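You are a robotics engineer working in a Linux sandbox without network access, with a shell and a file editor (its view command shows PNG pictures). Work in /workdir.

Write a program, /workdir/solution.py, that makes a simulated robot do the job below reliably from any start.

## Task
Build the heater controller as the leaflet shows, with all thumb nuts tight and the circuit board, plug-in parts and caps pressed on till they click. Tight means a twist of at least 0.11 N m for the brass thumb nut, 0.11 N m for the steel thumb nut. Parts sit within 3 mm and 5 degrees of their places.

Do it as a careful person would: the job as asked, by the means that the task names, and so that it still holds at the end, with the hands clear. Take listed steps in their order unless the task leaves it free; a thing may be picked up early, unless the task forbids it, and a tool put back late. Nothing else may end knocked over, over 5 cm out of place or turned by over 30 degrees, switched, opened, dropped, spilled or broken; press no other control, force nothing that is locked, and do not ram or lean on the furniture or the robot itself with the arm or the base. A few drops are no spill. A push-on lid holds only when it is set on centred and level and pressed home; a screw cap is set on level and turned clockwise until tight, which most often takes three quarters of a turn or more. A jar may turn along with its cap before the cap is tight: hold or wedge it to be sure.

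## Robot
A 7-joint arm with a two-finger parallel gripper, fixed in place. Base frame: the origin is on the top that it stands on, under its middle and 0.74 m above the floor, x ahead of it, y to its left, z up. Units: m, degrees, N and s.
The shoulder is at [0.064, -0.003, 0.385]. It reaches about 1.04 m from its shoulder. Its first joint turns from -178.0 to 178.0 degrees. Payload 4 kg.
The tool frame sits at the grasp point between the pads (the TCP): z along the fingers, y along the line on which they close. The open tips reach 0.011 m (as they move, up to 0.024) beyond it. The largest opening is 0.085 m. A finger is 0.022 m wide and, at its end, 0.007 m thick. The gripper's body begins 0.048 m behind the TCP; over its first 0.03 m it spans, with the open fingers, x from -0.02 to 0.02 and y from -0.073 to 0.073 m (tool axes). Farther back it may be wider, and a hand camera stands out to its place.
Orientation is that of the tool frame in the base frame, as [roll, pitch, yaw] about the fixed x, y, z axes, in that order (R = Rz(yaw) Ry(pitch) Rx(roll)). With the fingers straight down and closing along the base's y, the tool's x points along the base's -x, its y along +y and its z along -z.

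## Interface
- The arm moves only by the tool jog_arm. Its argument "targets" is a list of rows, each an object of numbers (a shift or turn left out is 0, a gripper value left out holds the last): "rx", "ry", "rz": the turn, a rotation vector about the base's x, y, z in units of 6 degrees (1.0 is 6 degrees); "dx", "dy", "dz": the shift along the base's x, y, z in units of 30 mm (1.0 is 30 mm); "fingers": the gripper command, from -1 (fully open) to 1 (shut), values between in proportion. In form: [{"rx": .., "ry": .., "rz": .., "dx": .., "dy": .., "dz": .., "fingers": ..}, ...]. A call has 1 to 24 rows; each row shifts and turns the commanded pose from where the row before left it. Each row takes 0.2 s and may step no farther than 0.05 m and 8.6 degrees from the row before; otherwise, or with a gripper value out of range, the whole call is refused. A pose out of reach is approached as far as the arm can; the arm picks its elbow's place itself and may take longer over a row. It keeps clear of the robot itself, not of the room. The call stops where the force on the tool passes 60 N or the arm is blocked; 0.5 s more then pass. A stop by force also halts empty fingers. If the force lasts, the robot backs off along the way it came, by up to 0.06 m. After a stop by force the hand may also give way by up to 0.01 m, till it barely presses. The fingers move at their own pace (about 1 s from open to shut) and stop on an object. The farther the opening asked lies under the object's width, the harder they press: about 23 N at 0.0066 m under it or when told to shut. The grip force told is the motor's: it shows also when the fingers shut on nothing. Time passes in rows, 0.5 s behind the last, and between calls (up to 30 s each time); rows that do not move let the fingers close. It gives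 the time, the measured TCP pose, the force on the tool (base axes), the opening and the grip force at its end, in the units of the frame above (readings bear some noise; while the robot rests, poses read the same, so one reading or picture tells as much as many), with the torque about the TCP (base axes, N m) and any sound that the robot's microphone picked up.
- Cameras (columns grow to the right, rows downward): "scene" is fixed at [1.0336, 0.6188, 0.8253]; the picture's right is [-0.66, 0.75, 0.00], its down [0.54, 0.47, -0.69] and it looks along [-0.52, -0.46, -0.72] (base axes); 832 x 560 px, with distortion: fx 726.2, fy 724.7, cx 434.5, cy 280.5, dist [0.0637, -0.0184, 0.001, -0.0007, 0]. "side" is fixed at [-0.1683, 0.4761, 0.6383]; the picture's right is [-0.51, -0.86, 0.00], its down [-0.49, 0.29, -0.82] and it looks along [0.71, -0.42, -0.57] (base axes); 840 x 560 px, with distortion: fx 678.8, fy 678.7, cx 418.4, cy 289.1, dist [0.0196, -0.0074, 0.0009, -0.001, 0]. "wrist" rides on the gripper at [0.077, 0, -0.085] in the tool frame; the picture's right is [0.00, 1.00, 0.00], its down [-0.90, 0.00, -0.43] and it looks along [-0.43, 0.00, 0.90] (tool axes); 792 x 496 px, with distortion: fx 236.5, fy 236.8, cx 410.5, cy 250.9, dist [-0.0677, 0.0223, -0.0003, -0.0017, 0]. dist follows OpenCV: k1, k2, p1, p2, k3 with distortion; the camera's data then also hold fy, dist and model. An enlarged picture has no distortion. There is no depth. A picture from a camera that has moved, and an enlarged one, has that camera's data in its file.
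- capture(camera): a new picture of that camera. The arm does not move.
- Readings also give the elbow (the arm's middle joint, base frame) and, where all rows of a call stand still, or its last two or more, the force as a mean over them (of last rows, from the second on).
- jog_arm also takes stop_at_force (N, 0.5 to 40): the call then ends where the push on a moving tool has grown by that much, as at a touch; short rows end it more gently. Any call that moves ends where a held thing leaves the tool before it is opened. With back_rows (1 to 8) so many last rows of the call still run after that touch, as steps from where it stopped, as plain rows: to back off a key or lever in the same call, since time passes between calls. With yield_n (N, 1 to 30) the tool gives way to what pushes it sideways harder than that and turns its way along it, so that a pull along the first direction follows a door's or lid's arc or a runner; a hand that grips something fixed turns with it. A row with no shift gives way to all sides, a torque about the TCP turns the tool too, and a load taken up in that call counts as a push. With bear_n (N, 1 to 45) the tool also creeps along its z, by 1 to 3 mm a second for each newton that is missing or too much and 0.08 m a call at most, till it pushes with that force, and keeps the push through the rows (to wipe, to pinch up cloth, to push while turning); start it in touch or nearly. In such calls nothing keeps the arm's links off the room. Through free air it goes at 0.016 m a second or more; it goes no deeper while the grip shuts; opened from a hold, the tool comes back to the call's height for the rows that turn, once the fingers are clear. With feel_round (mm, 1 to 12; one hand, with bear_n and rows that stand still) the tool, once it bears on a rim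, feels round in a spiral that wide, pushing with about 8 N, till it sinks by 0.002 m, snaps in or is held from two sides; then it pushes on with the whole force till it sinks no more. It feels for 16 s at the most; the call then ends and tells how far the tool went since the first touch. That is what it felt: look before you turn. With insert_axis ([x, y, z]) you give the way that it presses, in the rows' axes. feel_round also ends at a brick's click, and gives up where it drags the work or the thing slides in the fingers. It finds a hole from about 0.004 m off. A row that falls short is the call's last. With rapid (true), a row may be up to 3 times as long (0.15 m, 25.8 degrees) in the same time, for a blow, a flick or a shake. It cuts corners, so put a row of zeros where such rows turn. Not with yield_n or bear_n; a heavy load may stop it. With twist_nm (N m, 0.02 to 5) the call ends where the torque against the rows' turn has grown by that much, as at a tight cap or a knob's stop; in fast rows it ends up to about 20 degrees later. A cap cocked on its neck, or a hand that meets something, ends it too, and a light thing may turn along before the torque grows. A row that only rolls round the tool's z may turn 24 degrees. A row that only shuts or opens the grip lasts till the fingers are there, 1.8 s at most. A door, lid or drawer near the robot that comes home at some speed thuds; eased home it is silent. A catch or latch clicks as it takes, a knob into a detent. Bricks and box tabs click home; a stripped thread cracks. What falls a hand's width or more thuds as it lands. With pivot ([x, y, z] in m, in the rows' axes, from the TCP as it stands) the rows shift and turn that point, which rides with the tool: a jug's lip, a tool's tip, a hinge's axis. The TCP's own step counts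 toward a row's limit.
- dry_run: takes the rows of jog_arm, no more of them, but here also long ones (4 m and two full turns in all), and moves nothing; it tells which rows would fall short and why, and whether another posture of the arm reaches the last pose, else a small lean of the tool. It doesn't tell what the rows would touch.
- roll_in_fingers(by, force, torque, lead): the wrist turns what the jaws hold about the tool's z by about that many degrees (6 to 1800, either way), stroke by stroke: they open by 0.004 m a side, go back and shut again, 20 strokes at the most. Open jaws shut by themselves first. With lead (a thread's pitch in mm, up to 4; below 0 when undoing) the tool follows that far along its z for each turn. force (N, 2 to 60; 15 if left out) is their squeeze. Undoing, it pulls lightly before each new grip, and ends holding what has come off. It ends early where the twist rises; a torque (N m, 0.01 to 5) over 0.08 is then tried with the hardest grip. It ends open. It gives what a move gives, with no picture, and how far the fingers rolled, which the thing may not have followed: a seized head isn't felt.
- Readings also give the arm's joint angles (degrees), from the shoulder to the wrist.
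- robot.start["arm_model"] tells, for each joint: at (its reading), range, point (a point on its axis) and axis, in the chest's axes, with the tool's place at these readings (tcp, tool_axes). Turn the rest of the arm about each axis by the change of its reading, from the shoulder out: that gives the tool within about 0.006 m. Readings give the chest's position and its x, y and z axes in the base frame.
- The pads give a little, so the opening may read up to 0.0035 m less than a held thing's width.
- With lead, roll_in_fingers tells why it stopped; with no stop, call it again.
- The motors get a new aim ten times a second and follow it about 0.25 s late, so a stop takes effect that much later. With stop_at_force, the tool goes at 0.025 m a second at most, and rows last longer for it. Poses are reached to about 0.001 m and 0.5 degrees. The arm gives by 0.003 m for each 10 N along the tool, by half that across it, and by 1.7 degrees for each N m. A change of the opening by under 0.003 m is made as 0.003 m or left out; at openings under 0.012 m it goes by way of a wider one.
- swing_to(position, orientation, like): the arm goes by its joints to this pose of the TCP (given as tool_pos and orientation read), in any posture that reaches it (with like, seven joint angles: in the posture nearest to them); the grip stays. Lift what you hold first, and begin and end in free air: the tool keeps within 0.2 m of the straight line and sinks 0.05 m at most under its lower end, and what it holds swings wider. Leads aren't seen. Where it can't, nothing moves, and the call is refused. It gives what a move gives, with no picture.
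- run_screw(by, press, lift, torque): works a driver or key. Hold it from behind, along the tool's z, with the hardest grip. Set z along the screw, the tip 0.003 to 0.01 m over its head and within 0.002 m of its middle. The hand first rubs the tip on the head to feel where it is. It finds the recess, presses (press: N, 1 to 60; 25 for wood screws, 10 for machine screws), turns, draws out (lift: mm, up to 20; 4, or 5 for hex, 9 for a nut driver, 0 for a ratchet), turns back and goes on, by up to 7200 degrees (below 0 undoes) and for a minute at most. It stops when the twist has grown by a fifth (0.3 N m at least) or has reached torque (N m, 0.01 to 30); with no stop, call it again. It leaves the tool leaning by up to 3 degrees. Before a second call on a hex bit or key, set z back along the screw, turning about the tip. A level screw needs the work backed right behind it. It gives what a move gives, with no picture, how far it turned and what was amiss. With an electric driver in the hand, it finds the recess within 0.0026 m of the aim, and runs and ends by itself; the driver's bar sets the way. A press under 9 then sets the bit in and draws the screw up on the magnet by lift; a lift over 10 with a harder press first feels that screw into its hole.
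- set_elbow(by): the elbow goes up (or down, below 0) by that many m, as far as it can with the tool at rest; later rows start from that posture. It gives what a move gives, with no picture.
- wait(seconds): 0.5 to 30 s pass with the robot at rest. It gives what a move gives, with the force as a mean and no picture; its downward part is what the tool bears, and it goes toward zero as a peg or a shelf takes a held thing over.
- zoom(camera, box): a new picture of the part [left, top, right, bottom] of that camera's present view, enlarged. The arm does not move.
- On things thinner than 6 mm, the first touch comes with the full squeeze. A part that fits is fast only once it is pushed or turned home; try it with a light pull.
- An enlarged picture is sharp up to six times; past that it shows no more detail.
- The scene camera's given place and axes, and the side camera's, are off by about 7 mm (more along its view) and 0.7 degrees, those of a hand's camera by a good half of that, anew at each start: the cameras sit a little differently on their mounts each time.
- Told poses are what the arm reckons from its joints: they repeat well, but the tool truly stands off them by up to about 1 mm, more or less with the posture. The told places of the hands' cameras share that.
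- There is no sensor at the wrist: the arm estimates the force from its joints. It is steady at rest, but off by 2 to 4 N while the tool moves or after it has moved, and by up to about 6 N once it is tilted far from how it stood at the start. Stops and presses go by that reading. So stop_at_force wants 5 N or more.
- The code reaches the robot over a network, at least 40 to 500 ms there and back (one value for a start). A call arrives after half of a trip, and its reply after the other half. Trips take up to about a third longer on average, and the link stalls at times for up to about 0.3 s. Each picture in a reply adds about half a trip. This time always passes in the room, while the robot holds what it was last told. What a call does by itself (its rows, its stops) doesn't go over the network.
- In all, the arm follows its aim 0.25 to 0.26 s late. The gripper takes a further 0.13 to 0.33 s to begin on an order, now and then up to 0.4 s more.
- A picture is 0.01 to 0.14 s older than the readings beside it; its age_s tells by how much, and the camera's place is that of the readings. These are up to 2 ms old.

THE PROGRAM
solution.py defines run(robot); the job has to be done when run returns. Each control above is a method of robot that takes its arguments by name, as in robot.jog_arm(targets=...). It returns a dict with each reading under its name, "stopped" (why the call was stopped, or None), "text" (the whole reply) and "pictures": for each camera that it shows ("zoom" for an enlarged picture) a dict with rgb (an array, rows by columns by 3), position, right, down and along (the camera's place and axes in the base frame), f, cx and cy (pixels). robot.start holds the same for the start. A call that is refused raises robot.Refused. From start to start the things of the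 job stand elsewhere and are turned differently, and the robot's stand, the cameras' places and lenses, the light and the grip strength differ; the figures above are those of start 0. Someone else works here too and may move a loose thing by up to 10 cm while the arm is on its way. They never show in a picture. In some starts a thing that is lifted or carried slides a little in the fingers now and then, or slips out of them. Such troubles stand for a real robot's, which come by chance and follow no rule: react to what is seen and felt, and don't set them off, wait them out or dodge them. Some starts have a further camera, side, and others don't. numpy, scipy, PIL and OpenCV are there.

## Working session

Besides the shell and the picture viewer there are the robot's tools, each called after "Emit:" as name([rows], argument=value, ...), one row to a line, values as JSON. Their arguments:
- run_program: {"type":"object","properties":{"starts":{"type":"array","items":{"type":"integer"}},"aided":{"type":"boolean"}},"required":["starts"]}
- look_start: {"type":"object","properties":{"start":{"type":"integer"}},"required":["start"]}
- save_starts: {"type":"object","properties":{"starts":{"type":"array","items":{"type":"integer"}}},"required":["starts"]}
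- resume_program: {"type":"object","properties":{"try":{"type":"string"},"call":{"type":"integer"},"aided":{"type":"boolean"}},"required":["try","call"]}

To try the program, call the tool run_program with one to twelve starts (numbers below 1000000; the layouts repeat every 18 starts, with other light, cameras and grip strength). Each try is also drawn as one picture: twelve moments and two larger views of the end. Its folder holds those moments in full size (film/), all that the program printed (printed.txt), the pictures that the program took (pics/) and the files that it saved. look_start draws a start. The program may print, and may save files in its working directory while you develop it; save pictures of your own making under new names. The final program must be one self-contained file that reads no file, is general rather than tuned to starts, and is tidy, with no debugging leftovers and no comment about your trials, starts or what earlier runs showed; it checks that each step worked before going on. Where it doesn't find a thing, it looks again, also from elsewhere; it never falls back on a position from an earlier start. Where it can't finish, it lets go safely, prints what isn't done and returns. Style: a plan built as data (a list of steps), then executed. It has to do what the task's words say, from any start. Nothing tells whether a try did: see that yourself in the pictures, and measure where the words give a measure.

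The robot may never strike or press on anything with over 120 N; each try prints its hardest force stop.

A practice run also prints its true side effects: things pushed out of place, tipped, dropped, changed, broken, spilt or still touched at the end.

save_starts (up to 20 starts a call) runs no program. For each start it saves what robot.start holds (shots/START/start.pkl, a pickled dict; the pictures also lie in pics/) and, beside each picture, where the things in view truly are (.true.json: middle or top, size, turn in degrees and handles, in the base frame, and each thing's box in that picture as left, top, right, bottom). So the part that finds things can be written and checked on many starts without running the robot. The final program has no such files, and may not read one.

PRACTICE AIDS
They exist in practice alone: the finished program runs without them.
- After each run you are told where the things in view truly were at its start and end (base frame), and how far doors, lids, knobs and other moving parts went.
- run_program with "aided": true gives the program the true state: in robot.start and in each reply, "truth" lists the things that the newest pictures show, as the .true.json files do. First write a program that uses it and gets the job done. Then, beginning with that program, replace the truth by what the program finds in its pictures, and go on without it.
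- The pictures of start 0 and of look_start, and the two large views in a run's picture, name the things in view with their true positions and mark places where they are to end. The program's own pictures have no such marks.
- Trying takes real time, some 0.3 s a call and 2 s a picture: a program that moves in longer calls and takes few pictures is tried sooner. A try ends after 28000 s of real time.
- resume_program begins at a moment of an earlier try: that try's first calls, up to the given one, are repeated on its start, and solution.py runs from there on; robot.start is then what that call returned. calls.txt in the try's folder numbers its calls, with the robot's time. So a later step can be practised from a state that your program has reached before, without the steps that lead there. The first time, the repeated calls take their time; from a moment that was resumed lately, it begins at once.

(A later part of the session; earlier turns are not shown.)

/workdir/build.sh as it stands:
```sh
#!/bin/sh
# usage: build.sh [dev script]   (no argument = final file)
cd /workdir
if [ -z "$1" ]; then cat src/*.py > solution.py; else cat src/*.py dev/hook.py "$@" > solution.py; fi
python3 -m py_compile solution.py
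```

```bash
cd /workdir; cat src/60_grasps.py src/70_skills.py src/80_plan.py
```

```text
# --------------------------------------------------------------------------------- choosing a grasp

APPROACH = 0.045


@dataclass(eq=False)
class Grasp:
    """Where the tool is in a part's frame while it holds the part."""
    pose: np.ndarray
    width: float
    cost: float = 0.0

    @property
    def tilt(self):
        """The angle between the fingers and the part's axis."""
        return 180 - lean(self.pose)


@dataclass(eq=False)
class Access:
    """How the hand gets at a part in a grasp."""
    cost: float
    place: np.ndarray = None        # the part's pose
    angles: np.ndarray = None       # the joints before the hand goes in
    opening: float = OPEN


def grasp_at(pinch, tilt, tip=(0, 0, 0), cost=0.0):
    """The grasp with the fingers at this tilt and their tips at this point of the pinch."""
    return Grasp(pinch.pose @ shift(*tip) @ hand_down(0, tilt) @ shift(z=-tip_reach(pinch.width)), pinch.width, cost)


@cache
def variants(pinch, tilt):
    """The grasps of a pinch at one tilt, deeper and shallower and to either side, the firmest first."""
    facing, (length, _, height) = hand_down(0, tilt)[:3, :3], np.ceil(pinch.patch.max(0) / MM / 2) * 2 + 6
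    tips = lattice(np.arange(-length, length + 1, 2), [0], np.arange(-height, height + 1, 1.5)) * MM
    x, _, z = np.moveaxis((pinch.patch - tips[:, None]) @ facing, 2, 0)
    covered = ((np.abs(x) < 0.0105) & (z < -0.5 * MM) & (z > -0.03)).sum(1)
    costs = 30 * (1 - covered / covered.max()) + 0.7 * np.abs(tips @ facing[:, 0]) / MM
    useful = (covered > 0.25 * covered.max()) & (z.max(1) > -0.006)
    return [grasp_at(pinch, tilt, tips[k], costs[k]) for k in np.argsort(costs) if useful[k]]


class Planner:
    """Chooses grasps, and places to set parts down, that the arm can reach without touching anything."""

    def __init__(self, place):
        self.place, self.arm, self.reached = place, place.arm, {}

    @staticmethod
    def slant(tool):
        return 60 * abs(tool[2, 1]) + 0.008 * (180 - lean(tool)) ** 2

    def reach(self, tool):
        """What it costs the arm to go in to this pose and then up from it, and the posture to do it in."""
        key = np.round(tool * 300).astype(int).tobytes()
        if key not in self.reached:
            way = [tool @ shift(z=-APPROACH), tool, shift(z=0.05) @ tool, shift(z=0.09) @ tool]
            strain, angles = self.arm.posture(way) if tool[2, 2] < -0.45 else (np.inf, None)
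            if angles is not None and clearance(self.arm.forearm_balls(angles), self.place.fixtures) < 0.015:
                strain = np.inf
            self.reached[key] = 0.4 * strain + self.slant(tool), angles
        return self.reached[key]

    @staticmethod
    def grazes(grasp, pose, obstacles):
        """A quick test of whether the finger tips would touch something."""
        tips = lattice((-0.01, 0.01), (-grasp.width / 2 - 0.004, grasp.width / 2 + 0.004), [tip_reach(grasp.width) - MM], [MM])
        return clearance(moved(pose @ grasp.pose, tips), obstacles, MM) < 0.7 * MM

    def room(self, grasp, pose, obstacles):
        """What it costs to fit the hand in at a part in this pose, and how wide to open the fingers there."""
        tool = pose @ grasp.pose
        shut = moved(tool, hand_balls(grasp.width))
        least = clearance(shut, obstacles, 0.004)
        for margin, penalty in ((0.012, 0), (0.007, 3), (0.004, 8)) if least > 0.7 * MM else ():
            opening = np.clip(grasp.width + margin, 0.0125, OPEN)
            balls = hand_balls(opening)
            swept = [moved(tool @ shift(z=-back), balls) for back in (0, 0.015, 0.03, APPROACH)]
            gap = clearance(np.vstack(swept + [shut + (0, 0, up, 0) for up in (0.02, 0.045)]), obstacles, least)
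            if gap > min(0.9 * least, 1.5 * MM):
                return penalty + 3 * (4 - gap / MM), opening
        return np.inf, OPEN

    def best_grasp(self, part, pose, allowed, targets):
        """The best grasp of the part at this pose that also suits one of the poses that targets gives for it.

        allowed gives a cost for a grasp. Gives (cost, grasp, access at the pose).
        """
        best, ways, here = (np.inf, None, None), [], self.place.obstacles(part)
        for pinch, tilt in itertools.product(part.kind.pinches, range(-180, 180, 5)):
            plain = grasp_at(pinch, tilt)
            if (pose @ plain.pose)[2, 2] < -0.45:
                ways.append((allowed(plain) + self.slant(pose @ plain.pose), plain, pinch, tilt))
        for least, plain, pinch, tilt in sorted(ways, key=lambda way: way[0]):
            strain = self.reach(pose @ plain.pose)[0] if least < best[0] else np.inf
            for grasp in variants(pinch, tilt) if strain < np.inf else ():
                cost = allowed(grasp) + grasp.cost + strain
                ends = targets(grasp) if cost < best[0] and not self.grazes(grasp, pose, here) else []
                if not ends or cost + ends[0][0] + self.slant(ends[0][1] @ grasp.pose) >= best[0]:
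                    continue
                tight, opening = self.room(grasp, pose, here)
                if cost + tight < best[0]:
                    cost += tight + self.best_access(part, grasp, ends, best[0] - cost - tight, plain).cost
                    if cost < best[0] and self.reach(pose @ grasp.pose)[0] < np.inf:
                        best = cost, grasp, Access(cost, pose, self.reach(pose @ grasp.pose)[1], opening)
        return best

    def best_access(self, part, grasp, targets, limit=np.inf, like=None):
        """The best of these poses, each with a cost, at which to set down a part that is held in this grasp."""
        best = Access(np.inf)
        for extra, pose in targets:
            strain, angles = self.reach(pose @ (like or grasp).pose) if extra < min(limit, best.cost) else (np.inf, None)
            if extra + strain < min(limit, best.cost):
                tight, opening = self.room(grasp, pose, self.place.obstacles(part))
                best = min(best, Access(extra + strain + tight, pose, angles, opening), key=lambda access: access.cost)
        return best

    def free_spot(self, part):
        """A place on the mat that is clear all round and in easy reach."""
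        place = self.place
        spots = apply(place.chassis.pose, lattice(np.arange(-320, 321, 15), np.arange(-100, 156, 15), [MAT_TOP + 7]) * MM)
        gaps = np.min([body.shape.distance(apply(inverse(body.pose), spots))
                       for body in place.obstacles(part, place.fixtures[1])], axis=0) - part.shape.radius
        tall = np.min([body.shape.distance(apply(inverse(body.pose), spots + 0.04 * UP))
                       for body in place.obstacles(part, place.fixtures[1]) if body.shape.half[2] > 0.02], axis=0)
        span = np.linalg.norm(spots[:, :2] - self.arm.shoulder[:2], axis=1)
        merit = np.minimum(gaps, 0.035) + 0.3 * np.minimum(tall, 0.11) - 0.5 * np.maximum(np.abs(span - 0.5) - 0.13, 0)
        return spots[merit.argmax()] - 7 * MM * UP

    def rest_at(self, part, grasp, spot, up, yaws):
        """Poses in which to let go of the part at the spot, with this direction of it up, each with a cost."""
        x = np.eye(3)[0] if up[2] else UP
        rest, lowest = frame(rotation=np.array([x, np.cross(up, x), up])), part.shape.lowest(up)
        fingers = moved(rest @ grasp.pose, hand_balls(grasp.width))
        drop = max(0.0, 1.5 * MM + lowest - np.min(fingers[:, 2] - fingers[:, 3]))
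        if drop > (0.2 if part.kind.symmetry and up[2] else 5) * MM:
            return []
        rest = shift(*-apply(rest, part.shape.middle)[:2], drop - lowest) @ rest
        return [(extra + 3 * drop / MM, shift(*spot) @ turn("z", yaw) @ rest) for extra, yaw in yaws]

    def upright_at(self, part, grasp, spot):
        yaws = self.place.outward(spot) - heading(grasp.pose)
        return self.rest_at(part, grasp, spot, UP, zip(0.5 * np.arange(len(yaws)), yaws))

    def lying_at(self, part, grasp, spot, yaws):
        up = -grasp.pose[:3, 2] * (1, 1, 0)
        if np.linalg.norm(up) < 0.5 or len(part.kind.rests) == 1:
            return []
        up = unit(up * (np.abs(up) == np.abs(up).max()) if part.kind.symmetry else up)
        return self.rest_at(part, grasp, spot, up, yaws)

    def open_sides(self, part, spot):
        """Directions from which the hand can come slanting at the spot, each with a cost."""
        sides = []
        for yaw in range(0, 360, 30):
            tool = shift(*spot + 0.012 * UP) @ hand_down(yaw + 180, 45) @ shift(z=-0.022)
            if clearance(moved(tool, hand_balls(0.03)), self.place.obstacles(part, self.place.fixtures[1])) > 0.01:
                sides.append((self.reach(tool)[0], yaw))
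        return sorted(side for side in sides if side[0] < np.inf)

    def aims(self, part, step, seats):
        """What may be done with the part, the most useful first: seat it, stand it up somewhere, lay it in the open.

        Each aim is a cost for a way to hold the part and a function that gives poses to let go of it in.
        """
        yield (lambda grasp: 0.3 * grasp.tilt if step.suits(grasp) else np.inf,
               lambda grasp: [(0.0, seat) for seat in seats])
        if part.kind.patch:
            spot = self.free_spot(part)
            yield lambda grasp: 0.1 * grasp.tilt, lambda grasp: self.upright_at(part, grasp, spot)
            sides = self.open_sides(part, spot)
            yield lambda grasp: 0.0, lambda grasp: self.lying_at(part, grasp, spot, sides)


# ------------------------------------------------------------------------------------ handling parts

CARRY_HEIGHT = 0.085        # of a carried part's underside over the chassis' plate
THREAD_PITCH = 0.8          # mm
ATTEMPTS = 6


class Fitter:
    """Takes parts up, carries them, fits them and checks them."""

    def __init__(self, place):
        self.place, self.hand, self.planner = place, place.hand, Planner(place)
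        self.grasp = self.origin = None

    def take(self, part, grasp, access):
        place, hand = self.place, self.hand
        hand.grip(access.opening)
        place.travel(part.pose @ grasp.pose @ shift(z=-APPROACH), access.angles)
        view = hand.look(apply(part.pose, part.shape.corners), 0.008)
        seen = Body(part.shape, part.pose)
        if refine([view], seen, spread(1, 0.15, 0.3, 1), place.obstacles(part), 0.002) < 0.6 * part.score:
            raise Trouble(f"the {part.name} is no longer where it was")
        part.pose, goal = seen.pose, seen.pose @ grasp.pose
        blocked = hand.move(goal @ shift(z=-0.022), 0.01) or hand.move(goal, 0.005, stop_at_force=12)
        if not blocked:
            hand.grip(0)
        if blocked or not max(grasp.width - 0.0045, MM) < hand.width < grasp.width + 0.003:
            self.let_go(part, access.opening)
            raise Trouble(f"the {part.name} was not gripped")
        x, _, z = (inverse(hand.tool) @ goal)[:3, 3]
        self.grasp, self.origin = replace(grasp), part.pose
        part.pose, part.held = shift(x, 0, z) @ inverse(grasp.pose), True
        self.lift(part)
        self.see_held(part, first=True)

    def lift(self, part):
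        lowest = apply(self.hand.tool @ part.pose, part.shape.corners)[:, 2].min()
        height = max(self.place.chassis.pose[2, 3] + CARRY_HEIGHT - lowest, 0.025)
        if not self.hand.rise(0.02, 0.005):
            self.hand.rise(height - 0.02, 0.02)

    def let_go(self, part, opening):
        """Opens the fingers and draws them out."""
        hand = self.hand
        if part.held:
            part.pose, part.held = hand.tool @ part.pose, False
        if apart(hand.aim, hand.tool)[0] > 0.002:
            hand.move(shift(z=hand.tool[2, 3] - hand.aim[2, 3] - MM) @ hand.aim, 0.004)
        hand.grip(opening)
        hand.move(hand.aim @ shift(z=-APPROACH), 0.012)

    def still_held(self, part):
        """Whether the part is in the fingers; if it has slipped out, it is taken to lie right below."""
        if part.held and self.hand.width < max(self.grasp.width - 0.0045, MM):
            part.pose, part.held = self.hand.tool @ part.pose, False
            part.pose = shift(z=self.place.level + part.shape.half.min() - part.middle[2]) @ part.pose
        return part.held

    def see_held(self, part, first=False):
        """Measures how the part sits in the fingers."""
        if not self.still_held(part):
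            raise Trouble(f"the {part.name} has slipped out")
        before, firm = part.pose, np.r_[np.array([1.0, 0.2, 0.15]) * MM, np.radians([0.5, 2.0, 0.5])]
        view = self.hand.look(apply(self.hand.tool @ part.pose, part.shape.corners), 0.008)
        score = refine([view], part, firm, [], 0.002)
        if score < 0.75 * part.score or not first and apart(part.pose, before)[0] > 0.8 * MM:
            pivot = shift(z=tip_reach(self.hand.width) - 0.006)
            turned = [pivot @ turn("y", angle) @ inverse(pivot) @ before for angle in range(-40, 41, 2)]
            shifts = lattice(np.arange(-12, 13), [0], np.arange(-14, 15)) * MM
            starts = [part.pose] + [pose for _, pose in search([view], part.shape, turned, shifts, MM, held=True)[:4]]
            bodies = [Body(part.shape, pose, held=True) for pose in starts]
            scores = [refine([view], body, firm * (2, 1, 10, 2, 2, 2), [], 0.0015) for body in bodies]
            score, part.pose = max(scores), bodies[int(np.argmax(scores))].pose
        part.score, self.grasp.pose = max(score, 0.5), inverse(part.pose)
        if score < 0.3:
            raise Trouble(f"the {part.name} can't be made out in the fingers")

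    def hover(self, part, access, height):
        """Carries the held part to that height over its place."""
        goal = shift(z=height) @ access.place @ self.grasp.pose
        angles = self.place.arm.refine(goal, access.angles)
        if angles is None:
            raise NoWay(f"the arm can't bring the {part.name} to its place")
        self.place.travel(goal, angles)

    def set_down(self, part, access):
        """Leaves the held part on the bench."""
        self.hover(part, access, 0.04)
        self.see_held(part)
        goal = access.place @ self.grasp.pose
        self.hand.move(shift(z=0.008) @ goal, 0.012)
        self.hand.move(shift(z=-0.7 * MM) @ goal, 0.002, stop_at_force=6)
        self.let_go(part, access.opening)

    def first_access(self, part, aims):
        """The first of the aims that can be met with the part as it is held: (rank, access)."""
        for rank, (allowed, targets) in enumerate(aims):
            access = self.planner.best_access(part, self.grasp, targets(self.grasp) if allowed(self.grasp) < np.inf else ())
            if access.cost < np.inf:
                return rank, access
        return len(aims), self.planner.best_access(part, self.grasp, [(0.0, self.origin)])

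    def put_aside(self, part, access):
        if access.cost == np.inf:
            raise NoWay(f"there is no place to put the {part.name} down")
        self.set_down(part, access)

    def fetch(self, part, step, seats):
        """Gets the part into the hand in a grasp that suits its seat, regrasping as needed."""
        for _ in range(5):
            if not part.held:
                self.place.locate(part)
            aims = list(self.planner.aims(part, step, seats))
            if not part.held:
                choices = (self.planner.best_grasp(part, part.pose, *aim)[1:] for aim in aims)
                grasp, access = next((choice for choice in choices if choice[0]), (None, None))
                if grasp is None:
                    raise Trouble(f"there is no way to take the {part.name}")
                self.take(part, grasp, access)
            rank, access = self.first_access(part, aims)
            if rank == 0:
                return access
            self.put_aside(part, access)
        raise Trouble(f"the {part.name} won't come upright")

    def align(self, part, step, receiver, seat):
        """Brings the held part just over its seat, by pictures that show both. Gives the seat as seen."""
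        hand, seen = self.hand, Body(receiver.shape, receiver.pose)
        others = [part] + [other for other in self.place.parts if other.seated and other is not receiver]
        for count in range(5):
            self.see_held(part)
            around = apply(receiver.pose @ seat, part.shape.corners)
            view = hand.look(np.vstack([around, around + step.entry * MM * UP]), 0.03)
            seen.pose = receiver.pose
            refine([view], seen, spread(0.7, 0.15, 0.03, 0.1), others, 0.001)
            goal = shift(z=(step.entry + 2.5) * MM) @ seen.pose @ seat @ self.grasp.pose
            corners = apply(part.pose, part.shape.corners[:8])
            miss = apply(goal, corners) - apply(hand.tool, corners)
            if count == 4 or np.linalg.norm(miss[:, :2], axis=1).max() < step.play * MM and miss[:, 2].min() > -0.002:
                break
            error = difference(goal, hand.tool)
            if count == 0 and miss[:, 2].mean() < -0.006:
                hand.move(goal, 0.008)
            else:
                hand.move(nudged(hand.aim, error * (0.75 if np.abs(miss).max() < 0.0015 else 1)), 0.004)
        return seen.pose @ seat

    def height_over(self, part, seat):
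        return (self.hand.tool @ part.pose)[2, 3] - seat[2, 3]

    def put_in(self, part, step, receiver, access):
        """Lowers the held part into its seat, or as far as it goes onto its thread. Gives the seat as seen."""
        hand, relative = self.hand, inverse(receiver.pose) @ access.place
        home = (step.entry - 2.5 if step.fastening == "screw" else 2.5) * MM
        self.hover(part, access, (step.entry + 22) * MM)
        for attempt in range(4):
            seat = self.align(part, step, receiver, relative)
            hand.heard = ""
            hand.rise(-self.height_over(part, seat) - 0.003, 0.004, stop_at_force=7)
            at_rim = self.height_over(part, seat) > (step.entry - 2) * MM
            if attempt and at_rim and self.still_held(part):
                hand.feel(12, 2)
            if step.fastening == "press" and not hand.clicked and self.still_held(part):
                hand.rise(-self.height_over(part, seat) - 0.013, 0.002, stop_at_force=30 if attempt else 22)
            elif self.height_over(part, seat) > home and self.height_over(part, seat) < (step.entry - 2) * MM:
                hand.rise(-self.height_over(part, seat) - 0.005, 0.004, stop_at_force=15)
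            if not self.still_held(part) or hand.clicked or self.height_over(part, seat) < home:
                return seat
            hand.move(shift(z=(step.entry + 5) * MM) @ seat @ self.grasp.pose, 0.005)
        raise Trouble(f"the {part.name} does not go in")

    def screw_down(self, part, seat):
        """Runs a nut down its stud and tightens it."""
        hand = self.hand
        for _ in range(4):
            stopped = hand.do("roll_in_fingers", by=900, force=15, torque=0.14, lead=THREAD_PITCH)
            if stopped and self.height_over(part, seat) < 0.0025:
                break
        hand.do("roll_in_fingers", by=90, force=25, torque=0.2, lead=THREAD_PITCH)
        if not stopped:
            raise Trouble(f"the {part.name} does not get tight")

    def check(self, part, step, seat):
        """Makes sure in a picture that the part sits in its seat."""
        view = self.hand.look(apply(seat, part.shape.corners), 0.015)
        others = self.place.obstacles(part)
        shifts = grid(0.001, 0.0005, np.arange(-1.5, step.entry + 6, 0.5) * MM)
        seen = Body(part.shape, search([view], part.shape, [seat], shifts, 0.0005, others, points=200)[0][1])
        score = refine([view], seen, spread(0.7, 1, 1, 1), others, 0.001)
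        distance, angle = apart(seen.pose, seat)
        if score < 0.4 or distance > 0.0028 or angle > 4:
            raise Trouble(f"the {part.name} does not sit right")
        part.pose, part.seated = seen.pose, True

    def recover(self, part):
        """Gets the hand back into free air after a trouble."""
        with suppress(Trouble):
            if self.still_held(part):
                self.lift(part)
            else:
                self.hand.rise(0.03)

    def fit_part(self, part, step):
        """Does one step of the plan and tells whether it worked."""
        receiver = next((other for other in self.place.parts if other.name == step.onto), self.place.chassis)
        for _ in range(ATTEMPTS):
            try:
                access = self.fetch(part, step, step.seats(receiver))
                seat = self.put_in(part, step, receiver, access)
                if step.fastening == "screw":
                    self.screw_down(part, seat)
                self.let_go(part, access.opening)
                self.check(part, step, seat)
                return True
            except Trouble as trouble:
                print(f"Trouble: {trouble}.")
                self.recover(part)
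        return False

    def withdraw(self):
        """Puts down whatever is still in the fingers and takes the hand clear."""
        part = self.place.held
        if part and self.still_held(part):
            with suppress(Trouble):
                self.put_aside(part, self.first_access(part, list(self.planner.aims(part, None, []))[1:])[1])
        with suppress(Trouble):
            self.hand.rise(0.08)


# ---------------------------------------------------------------------------------------- the plan

@dataclass
class Step:
    """One part, where it goes and how it is made fast there."""
    part: str
    seat: tuple                     # x, y, z in mm and the yaw, in the frame of what it goes onto
    entry: float                    # how high over its seat it first meets what takes it, mm
    play: float                     # how near it has to be brought over the seat, mm
    fastening: str = "lay"          # lay, press or screw
    most_tilt: float = 41           # how far the fingers may slant against its axis, degrees
    onto: str = "chassis"

    def suits(self, grasp):
        centred = np.linalg.norm(grasp.pose[:2, 3]) < 1.6 * MM
        return grasp.tilt < self.most_tilt and (centred or self.fastening != "screw")

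    def seats(self, receiver):
        """The poses in which the part sits rightly."""
        first = receiver.pose @ shift(*np.array(self.seat[:3]) * MM) @ turn("z", self.seat[3])
        return [first @ turn("z", yaw) for yaw in np.arange(0, 360, 360 / (KINDS[self.part].symmetry or 12))]


PLAN = [
    Step("heat sink", (50, 0, 0, 0), STUD_TOP, 0.9),
    Step("relay", (50, 0, 12, 0), STUD_TOP - 12, 0.9),
    *[Step("brass nut", (x, y, 32.2, 0), STUD_TOP - 32.2, 0.7, "screw", 4) for x, y in STUDS],
    Step("circuit board", (*BOARD_MIDDLE, STANDOFF_TOP, 0), PEG_TOP - STANDOFF_TOP, 0.7, "press", 16),
    *[Step(f"{colour} plug", (x, 0, 3.95, 0), 7, 0.4, "press", 11, "circuit board") for colour, x in SOCKETS.items()],
    Step("silver panel", (0, 60.04, 0, 0), POST_TOP, 0.45),
    Step("black panel", (0, -60.04, 0, 0), POST_TOP, 0.45),
    *[Step("vent panel", (x, 0, 0, 90), POST_TOP, 0.45) for x in (90.04, -90.04)],
    Step("lid", (0, 0, POST_TOP, 0), SHAFT_TOP - POST_TOP, 0.7),
    *[Step("steel nut", (x, y, POST_TOP + 2.5, 0), LID_STUD_TOP - POST_TOP - 2.5, 0.7, "screw", 4) for x, y in LID_STUDS],
    *[Step(f"{colour} cap", (*SHAFTS[colour], 55, 0), SHAFT_TOP - 55, 0.6, "press", 11) for colour in ("green", "orange")],
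]


def run(robot):
    place = Workplace(robot, [step.part for step in PLAN])
    fitter = Fitter(place)
    try:
        place.find_chassis()
        place.calibrate()
        place.survey()
        for step, part in zip(PLAN, place.parts):
            if not part.seated and not fitter.fit_part(part, step):
                break
    except Trouble as trouble:
        print(f"Trouble: {trouble}.")
    fitter.withdraw()
    missing = [part.name for part in place.parts if not part.seated]
    print(f"Not done: {', '.join(missing)}." if missing else "The heater controller is built.")
```

```bash
cd /workdir; cat dev/hook.py; cat dev/lg.sh dev/sum.sh dev/resume.py; cat dev/lib.py; ls runs runs/011_start0 | head -60
```

```text
# ======== DEV HOOKS
import sys, builtins, pickle, time as _time, traceback
_LOG=open('log.txt','w'); _T0=_time.time(); VIEWS=[]
def log(*a): builtins.print(*a,file=_LOG,flush=True)
def fmt(p): return f"[{p[0,3]*1e3:.2f} {p[1,3]*1e3:.2f} {p[2,3]*1e3:.2f} | {' '.join('%.2f'%x for x in Rotation.from_matrix(p[:3,:3]).as_euler('xyz',degrees=True))}]"
def fd(e): return f"[{' '.join('%.2f'%x for x in e[:3]*1e3)} | {' '.join('%.2f'%x for x in np.degrees(e[3:]))}]"
NC=[0]; WP=[None]
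STATE=None
class Spy:
    def __init__(s,r):
        s._r=r; s.start=r.start; s.Refused=r.Refused
        if STATE:
            s.start=dict(STATE['start'],**{k:v for k,v in r.start.items() if k!='pictures'}); s.start['pictures']['wrist']['rgb']=np.zeros((496,792,3)); NC[0]=STATE['call']
    def __getattr__(s,n):
        def f(**k):
            try: r=getattr(s._r,n)(**k)
            except s._r.Refused as e:
                NC[0]+=1; log(f'#{NC[0]} {n} REFUSED {e} {k}'); raise
            NC[0]+=1
            if n in('zoom','capture'):
                p=dict(list(r['pictures'].values())[0]); p.update(tool=WP[0].hand.tool,width=WP[0].hand.width,mount=WP[0].hand.mount if WP[0] else None)
                VIEWS.append((NC[0],p)); log(f'#{NC[0]} {n} {k.get("box","")}')
                if SAVE:
                    q=dict(p); q['rgb']=None; pickle.dump(q,open(f'v{NC[0]:04d}.pkl','wb'))
                return r
            a={x:y for x,y in k.items() if x not in('targets','position','orientation','like')}
            if 'targets' in k:
                t=k['targets']; a['n']=len(t); a['d']=[round(sum(x.get(c,0) for x in t)*30,2) for c in('dx','dy','dz')]
                if 'fingers' in t[-1]: a['w']=round((1-t[-1]['fingers'])*42.5,1)
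            if 'like' in k: a['err']=round(float(np.abs(np.array(k['like'])-r['joint angles']).max()),1)
            T=frame(r['tool_pos'],Rotation.from_euler('xyz',r['orientation'],degrees=True).as_matrix())
            if WP[0] is not None and WP[0].chassis.pose is not None: T=inverse(WP[0].chassis.pose)@T
            std=('clock','tool_pos','orientation','ft_force','mean force','moment','width','gripper_force','joint angles','elbow','stopped','text','pictures','truth','chest position','chest axes',"joints allow a turn about the tool's z of")
            ex={x:y for x,y in r.items() if x not in std and not x.startswith('stopped')}
            log(f"#{NC[0]} t={r['clock']:.0f}/{_time.time()-_T0:.0f} {n} {a} -> {(T[:3,3]*1e3).round(1)} F={r['ft_force']} w={r['width']*1e3:.1f} g={r['gripper_force']} {(r['stopped'] or '').replace('the force on the tool changed by as much as was asked','TOUCH').split('; the commanded')[0]} {ex or ''}"+(f" M={r['moment']}" if n=='roll_in_fingers' or 'twist_nm' in k else ''))
            if TEXT: log('   '+r['text'].replace('\n',' ; '))
            return r
        return f
SAVE=True; TEXT=False
_refine=refine
def refine(views,body,sigma,others,miss):
    p0=body.pose; r=_refine(views,body,sigma,others,miss)
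    if sys._getframe(1).f_code.co_name not in('best_fit','find_panels'):
        log(f'   fit[{sys._getframe(1).f_code.co_name}] {getattr(body,"name","body")} {r:.2f} moved {fd(difference(body.pose,p0))} at {fmt(body.pose if body.held else inverse(WP[0].chassis.pose)@body.pose)}')
    return r
def traced(cls,name,show=None):
    f=getattr(cls,name)
    def g(self,*a,**k):
        t=_time.time(); who=next((x.name for x in a if isinstance(x,Part)),'')
        try: r=f(self,*a,**k)
        except Exception as e: log(f'== {name} {who} RAISED {type(e).__name__} {e}'); raise
        log(f'== {name} {who} {_time.time()-t:.0f}s',show(self,r,*a) if show else ''); return r
    setattr(cls,name,g)
def pp(p): return 'None' if p.pose is None else fmt(p.pose if p.held else inverse(WP[0].chassis.pose)@p.pose)
traced(Workplace,'inspect',lambda s,r,p:f'{r} {pp(p)} lean {lean(p.pose):.0f}')
traced(Workplace,'survey',lambda s,r:''.join(f'\n     {p.name} {pp(p)}' for p in s.parts))
traced(Planner,'best_grasp',lambda s,r,*a:f'cost {r[0]:.1f}'+(f' tilt {r[1].tilt:.0f} w {r[1].width*1e3:.1f} open {r[2].opening*1e3:.1f} gcost {r[1].cost:.1f} {fmt(r[1].pose)}' if r[1] else ''))
def save_state(w,tag):
    pickle.dump(dict(chassis=w.chassis.pose,mount=w.hand.mount,gains=w.gains,feet=[(f.shape.solids,f.shape.edges,f.pose) for f in w.fixtures[5:]],parts=[(p.pose,p.held,p.seated,p.score) for p in w.parts],start={k:(v if k!='pictures' else {'wrist':dict(v['wrist'],rgb=None)}) for k,v in w.hand.robot.start.items()}),open(f's{NC[0]:04d}.pkl','wb'))
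    log('#### STATE',NC[0],tag)
def load_state(w,d):
    w.anchor(d['chassis']); w.hand.mount=d['mount']; w.gains=d['gains']
    for so,ed,p in d['feet']: sh=Shape(3); sh.solids,sh.edges=so,ed; w.fixtures.append(Body(sh,p))
    for p,q in zip(w.parts,d['parts']): p.pose,p.held,p.seated,p.score=q


def tr_step():
    f=Fitter.fit_part
    def g(self,part,step):
        save_state(self.place,'begin '+part.name); t=_time.time()
        r=f(self,part,step); log('@@ DONE' if r else '@@ FAILED',part.name,pp(part),f'{_time.time()-t:.0f}s'); return r
    Fitter.fit_part=g
    h=Fitter.height_over
    def hh(self,part,seat):
        r=h(self,part,seat); log(f'   height {r*1e3:.2f}'); return r
    Fitter.height_over=hh
    rc=Fitter.recover
    def rr(self,part,*a):
        log('@@ TROUBLE',part.name,sys.exc_info()[1]); return rc(self,part,*a)
    Fitter.recover=rr
tr_step()
traced(Fitter,'set_down'); traced(Fitter,'take'); traced(Fitter,'align'); traced(Fitter,'check')
def print(*a): log('@@ PRINT',*a)
_Workplace=Workplace
def Workplace(robot,names):
    w=_Workplace(Spy(robot),names); WP[0]=w
    if STATE:
        load_state(w,STATE); w.find_chassis=w.calibrate=w.survey=lambda:None
    return w
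_run=run
def run(robot):
    try: _run(robot)
    except Exception: log('@@ CRASH',traceback.format_exc()); builtins.print('CRASH')
    builtins.print('seated',sum(p.seated for p in WP[0].parts),'troubles',sum('@@ TROUBLE' in l for l in open('log.txt')))
#!/bin/bash
# lg.sh RUN FROM TO : compact log between two call numbers
awk -v a=$2 -v b=$3 '/^#[0-9]/{n=substr($1,2)+0} n>=a&&n<=b' $1/log.txt | grep -v -E "zoom|best_access|^     [a-z]" | sed -E "s/ t=[0-9]+\/[0-9]+//; s/jog_arm //; s/'n': //; s/'d': //; s/\[0, 0, 0\], //; s/stop_at_force/saf/; s/'//g; s/ g=[0-9.-]+//; s/ +$//" | cut -c1-${4:-170}
#!/bin/bash
# sum.sh RUNNO : troubles and failures of each start of a run
for d in runs/$1_*; do echo "-- $d: $(grep -c '@@ DONE' $d/log.txt) done, $(grep -o '^#[0-9]* t=[0-9/]*' $d/log.txt | tail -1)"; awk '/^#[0-9]/{n=$1} /@@ (TROUBLE|FAILED|CRASH)/{print "  " n, substr($0,4,150)} /^(Traceback|[A-Za-z]*Error)/{print "  " substr($0,1,200)}' $d/log.txt; done
import sys,pickle,base64,os,re
d,c,script=sys.argv[1],int(sys.argv[2]),sys.argv[3]
st=pickle.load(open(f'{d}/s{c:04d}.pkl','rb')); n=int(re.search(r'start(\d+)',d).group(1))
s0=st.get('start') or pickle.load(open(f'/workdir/shots/{n%18}/start.pkl','rb'))
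w=dict(s0['pictures']['wrist']); w['rgb']=None
st['start']={k:v for k,v in s0.items() if k not in('pictures','text','truth')}; st['start']['pictures']={'wrist':w}; st['call']=c
open('/tmp/state.py','w').write(f"import base64\nSTATE=pickle.loads(base64.b64decode({base64.b64encode(pickle.dumps(st))!r}))\n")
os.system(f'./build.sh /tmp/state.py {script}')
import glob, pickle, sys, json, time
for f in sorted(glob.glob('/workdir/src/*.py')): exec(compile(open(f).read(),f,'exec'))
def _truth(s):
    out=[]
    for c in ('scene','side','wrist'):
        try: T=json.load(open(f'/workdir/shots/{s}/pics/000_{c}.true.json'))['things']
        except FileNotFoundError: continue
        for t in T:
            if not any(t['name']==o['name'] and t['centre']==o['centre'] for o in out): out.append(t)
    return out
def matpose(s):
    lid=[t for t in _truth(s) if 'lid' in t['name']][0]; a=round(wrapped(lid['yaw']-180)/45)*45
    return shift(*lid['centre'][:2])@turn('z',a)@shift(-0.76,0.045)
def true_chassis(s): return matpose(s)@shift(0.522,-0.010,0.0177)
def start(s): return pickle.load(open(f'/workdir/shots/{s}/start.pkl','rb'))
def overlay(view,bodies,others=(),k=1):
    im=cv2.resize(view.rgb[:,:,::-1],None,fx=k,fy=k)
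    for b in bodies:
        p,uv,n=view.edges(b,others)
        if not len(p): continue
        d,g=view.nearest_edges(uv,n,3)
        for (a,c),e,gg in zip(uv,d,g): cv2.circle(im,(int(round(k*(a+.5)-.5)),int(round(k*(c+.5)-.5))),1,(0,255,0) if gg and abs(e)<1.2 else (0,0,255),-1)
    return im
import os
def runviews(d,mount=None):
    ps=sorted(f for f in glob.glob(d+'/pics/*.png') if not os.path.basename(f).startswith('000_'))
    vs=sorted(glob.glob(d+'/v[0-9]*.pkl')); out={}
    assert len(ps)>=len(vs),(len(ps),len(vs))
    for a,b in zip(ps[len(ps)-len(vs):],vs): out[int(os.path.basename(b)[1:5])]=(a,b)
    return out
def loadview(ab,mount=None):
    p=pickle.load(open(ab[1],'rb')); p['rgb']=cv2.imread(ab[0])[:,:,::-1]
    return View(p,p['mount'] if mount is None else mount,min(p['width'] or (0.0604 if int(ab[1][-8:-4])<15 and ab[1][-8:-4]<sorted(glob.glob(os.path.dirname(ab[1])+'/v*.pkl'))[6][-8:-4] else OPEN),OPEN))
SURV={0:'runs/006_start0',**{s:f'runs/007_start{s}' for s in (1,2,3,4,7,8,9,10,11,13,14,15)}}
def survey(s):
    ch,m=pickle.load(open(SURV[s]+'/cal.pkl','rb')); return ch,m,[loadview(x,m) for x in list(runviews(SURV[s]).values())[6:14]]
runs:
002_start0
003_start0
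004_start0
005_start0
006_start0
007_start1
007_start10
007_start11
007_start13
007_start14
007_start15
007_start2
007_start3
007_start4
007_start7
007_start8
007_start9
008_start0
008_start4
009_start0
010_start0
011_start0
011_start11
011_start4

runs/011_start0:
calls.txt
film
film.png
log.txt
pics
printed.txt
s0030.pkl
s0080.pkl
s0110.pkl
s0177.pkl
s0224.pkl
s0256.pkl
s0320.pkl
s0380.pkl
s0517.pkl
s0581.pkl
s0623.pkl
s0696.pkl
s0883.pkl
solution.py
v0004.pkl
v0006.pkl
v0008.pkl
v0010.pkl
v0012.pkl
v0013.pkl
v0016.pkl
v0018.pkl
v0020.pkl
v0022.pkl
v0024.pkl
v0026.pkl
v0028.pkl
```

```bash
cd /workdir; dev/lg.sh runs/011_start0 690 740 200 | head -120
```

```text
   fit[see_held] black panel 0.87 moved [0.19 -0.00 -0.00 | -0.01 0.24 0.00] at [1.33 -0.02 48.35 | 179.91 1.29 0.03]
   fit[align] body 0.74 moved [-0.47 -0.50 0.01 | -0.00 0.00 -0.20] at [-0.47 -0.50 0.01 | -0.00 -0.00 -0.20]
== align black panel 8s
   height 52.83
#692 {saf: 7, 14, [0.0, 0.0, -55.83]} -> [ -0.6 -61.   48.4] F=[-0.9, 0.4, 4.8] w=2.6
   height 0.01
   height 0.01
   height 0.01
#693 {1, [0.0, 0.0, 1.7]} -> [ -0.5 -61.   48.4] F=[-0.2, 0.3, 1.9] w=2.6
#694 {1, w: 14.8} -> [ -0.5 -61.1  47.2] F=[1.3, 0.9, -0.6] w=14.9
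#695 {4, [0.78, -0.03, 44.99]} -> [  0.2 -61.1  92.1] F=[1.1, 0.3, -2.3] w=14.9
   fit[check] body 0.79 moved [-0.42 0.05 0.45 | -0.09 0.05 0.11] at [-0.10 -60.99 1.96 | -0.09 0.05 -0.09]
== check black panel 1s
@@ DONE black panel [-0.10 -60.99 1.96 | -0.09 0.05 -0.09] 57s
#### STATE 696 begin vent panel
#697 {1, w: 85.0} -> [  0.3 -61.   91.7] F=[1.0, 0.2, -2.2] w=85.1
#698 swing_to {err: 1.1} -> [-42.2  25.1 155.5] F=[2.3, 0.0, -1.9] w=85.1
#699 swing_to {err: 0.8} -> [-165.7   77.7  112.4] F=[2.2, 0.7, -1.5] w=85.1
#701 swing_to {err: 0.5} -> [-214.5   68.2  125.4] F=[0.0, 1.9, -1.1] w=85.1
   fit[inspect] vent panel 0.90 moved [0.87 0.76 1.14 | 2.44 -0.25 0.03] at [-214.55 65.28 -5.48 | -0.03 -0.25 0.03]
== inspect vent panel 4s True [-214.55 65.28 -5.48 | -0.03 -0.25 0.03] lean 0
== best_grasp vent panel 3s cost 18.1 tilt 15 w 2.9 open 14.8 gcost 5.5 [4.17 0.00 55.53 | 180.00 15.00 0.00]
#703 {1, w: 14.8} -> [-214.5   68.1  125.3] F=[0.1, 1.7, -0.9] w=14.5
#704 swing_to {err: 1.2} -> [-199.5   65.6  113.8] F=[1.0, 2.0, -0.4] w=14.5
#705 {2, [0.0, 0.0, -20.0]} -> [-198.8   65.6   93.2] F=[0.4, 1.0, -0.4] w=14.5
   fit[take] body 0.81 moved [0.20 -0.11 -0.00 | 0.01 -0.06 0.02] at [-214.35 65.18 -5.48 | -0.01 -0.31 0.04]
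#707 {3, [-5.72, -0.13, -22.24]} -> [-204.9   65.    71.5] F=[1.2, 1.1, -0.4] w=14.5
#708 {saf: 12, 5, [-5.57, -0.01, -21.28]} -> [-211.    65.6   49.9] F=[0.6, 1.7, 0.0] w=14.5
#709 {1, w: 0.0} -> [-210.7   65.2   50. ] F=[0.8, 1.9, -0.9] w=2.6
#710 {5, [0.0, 0.0, 20.0]} -> [-210.7   65.1   69.8] F=[1.6, 1.3, -1.4] w=2.6
#711 {4, [0.0, 0.0, 70.87]} -> [-210.7   65.7  140.7] F=[-0.3, 1.3, -1.3] w=2.6
   fit[see_held] vent panel 0.77 moved [0.06 -0.08 0.01 | -0.00 -0.14 0.10] at [10.61 -0.08 54.57 | 179.99 14.86 0.10]
== take vent panel 8s
#713 swing_to {err: 1.0} -> [-26.9  47.2 194.8] F=[-1.1, 1.7, -1.9] w=2.6
#714 swing_to {err: 0.7} -> [ 89.7   3.5 147.1] F=[0.0, 3.1, -0.8] w=2.6
#715 {2, [0.0, 0.0, -20.0]} -> [ 90.    3.4 127.9] F=[1.0, 1.3, 0.6] w=2.6
   fit[see_held] vent panel 0.75 moved [0.29 0.01 0.02 | 0.03 -0.11 -0.15] at [10.90 -0.07 54.58 | -179.98 14.75 -0.04]
   fit[align] body 0.77 moved [-0.40 -0.71 -0.00 | 0.01 0.00 -0.23] at [-0.40 -0.71 -0.00 | 0.01 0.00 -0.23]
#718 {3, [-0.45, -1.45, -19.41]} -> [ 89.1   2.2 108.1] F=[2.0, 1.8, 0.0] w=2.6
   fit[see_held] vent panel 0.76 moved [0.11 -0.04 0.00 | 0.01 0.04 0.05] at [11.00 -0.10 54.58 | -179.97 14.80 0.01]
   fit[align] body 0.76 moved [-0.52 -0.32 0.07 | 0.00 0.00 -0.24] at [-0.52 -0.32 0.07 | 0.00 0.00 -0.24]
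#721 {1, [0.27, -0.39, 0.28]} -> [ 90.1   1.6 108.1] F=[1.2, 2.3, -0.1] w=2.6
   fit[see_held] vent panel 0.77 moved [0.01 -0.03 -0.00 | 0.02 0.01 0.03] at [11.01 -0.13 54.58 | -179.95 14.80 0.04]
   fit[align] body 0.73 moved [-0.68 -0.42 0.07 | 0.01 0.00 -0.23] at [-0.68 -0.42 0.07 | 0.01 0.00 -0.23]
#724 {1, [-0.22, 0.21, 0.38]} -> [ 90.    1.9 109.2] F=[0.8, 1.7, -0.6] w=2.6
   fit[see_held] vent panel 0.76 moved [-0.04 0.00 0.01 | 0.01 -0.02 -0.04] at [10.97 -0.13 54.59 | -179.93 14.78 0.01]
   fit[align] body 0.73 moved [-0.56 -0.49 0.01 | 0.01 0.00 -0.23] at [-0.56 -0.49 0.01 | 0.01 0.00 -0.23]
#727 {1, [-0.24, 0.26, -0.36]} -> [ 89.3   2.6 108.4] F=[0.8, 1.2, -1.3] w=2.6
   fit[see_held] vent panel 0.76 moved [-0.12 -0.01 0.02 | 0.02 -0.06 -0.00] at [10.85 -0.14 54.61 | -179.91 14.72 0.01]
   fit[align] body 0.78 moved [-0.50 -0.73 0.01 | 0.01 0.00 -0.24] at [-0.50 -0.73 0.01 | 0.00 0.00 -0.24]
== align vent panel 8s
   height 52.51
#730 {saf: 7, 14, [0.0, 0.0, -55.51]} -> [89.8  2.3 56.7] F=[1.1, 2.4, 0.8] w=2.6 stopped in row 14: TOUCH
   height 1.12
   height 1.12
   height 1.12
#731 {1, w: 14.8} -> [89.8  2.3 56.6] F=[1.4, 2.4, 0.3] w=14.9
#732 {4, [0.02, 11.34, 43.55]} -> [ 89.7  13.9 100.2] F=[1.6, 0.5, -2.0] w=14.9
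   fit[check] body 0.88 moved [0.03 0.29 -1.00 | 0.26 0.04 0.02] at [89.56 0.19 2.50 | 0.05 -0.26 89.78]
== check vent panel RAISED Trouble the vent panel does not sit right
@@ PRINT Trouble: the vent panel does not sit right.
@@ TROUBLE vent panel the vent panel does not sit right
#734 {2, [0.0, 0.0, 30.0]} -> [ 89.3  13.3 131. ] F=[2.3, 2.1, -1.0] w=14.9
#735 {1, w: 85.0} -> [ 89.3  13.3 130.5] F=[2.2, 2.1, -1.2] w=85.1
#736 swing_to {err: 1.3} -> [115.6  -1.1 130.3] F=[1.2, 1.3, -1.5] w=85.1
#738 swing_to {err: 1.0} -> [ 76.8 -23.1 130. ] F=[1.6, 3.6, -1.1] w=84.8
   fit[inspect] vent panel 0.90 moved [-0.13 -0.54 -0.26 | -0.06 0.21 -0.02] at [89.44 -1.52 0.87 | 0.33 -0.04 89.84]
== inspect vent panel 4s True [89.44 -1.52 0.87 | 0.33 -0.04 89.84] lean 0
== best_grasp vent panel 1s cost 7.9 tilt 0 w 2.9 open 14.8 gcost 7.5 [0.00 0.00 57.84 | 180.00 0.00 0.00]
#740 {1, w: 14.8} -> [ 76.8 -23.1 129.8] F=[1.6, 3.3, -1.1] w=14.5
```

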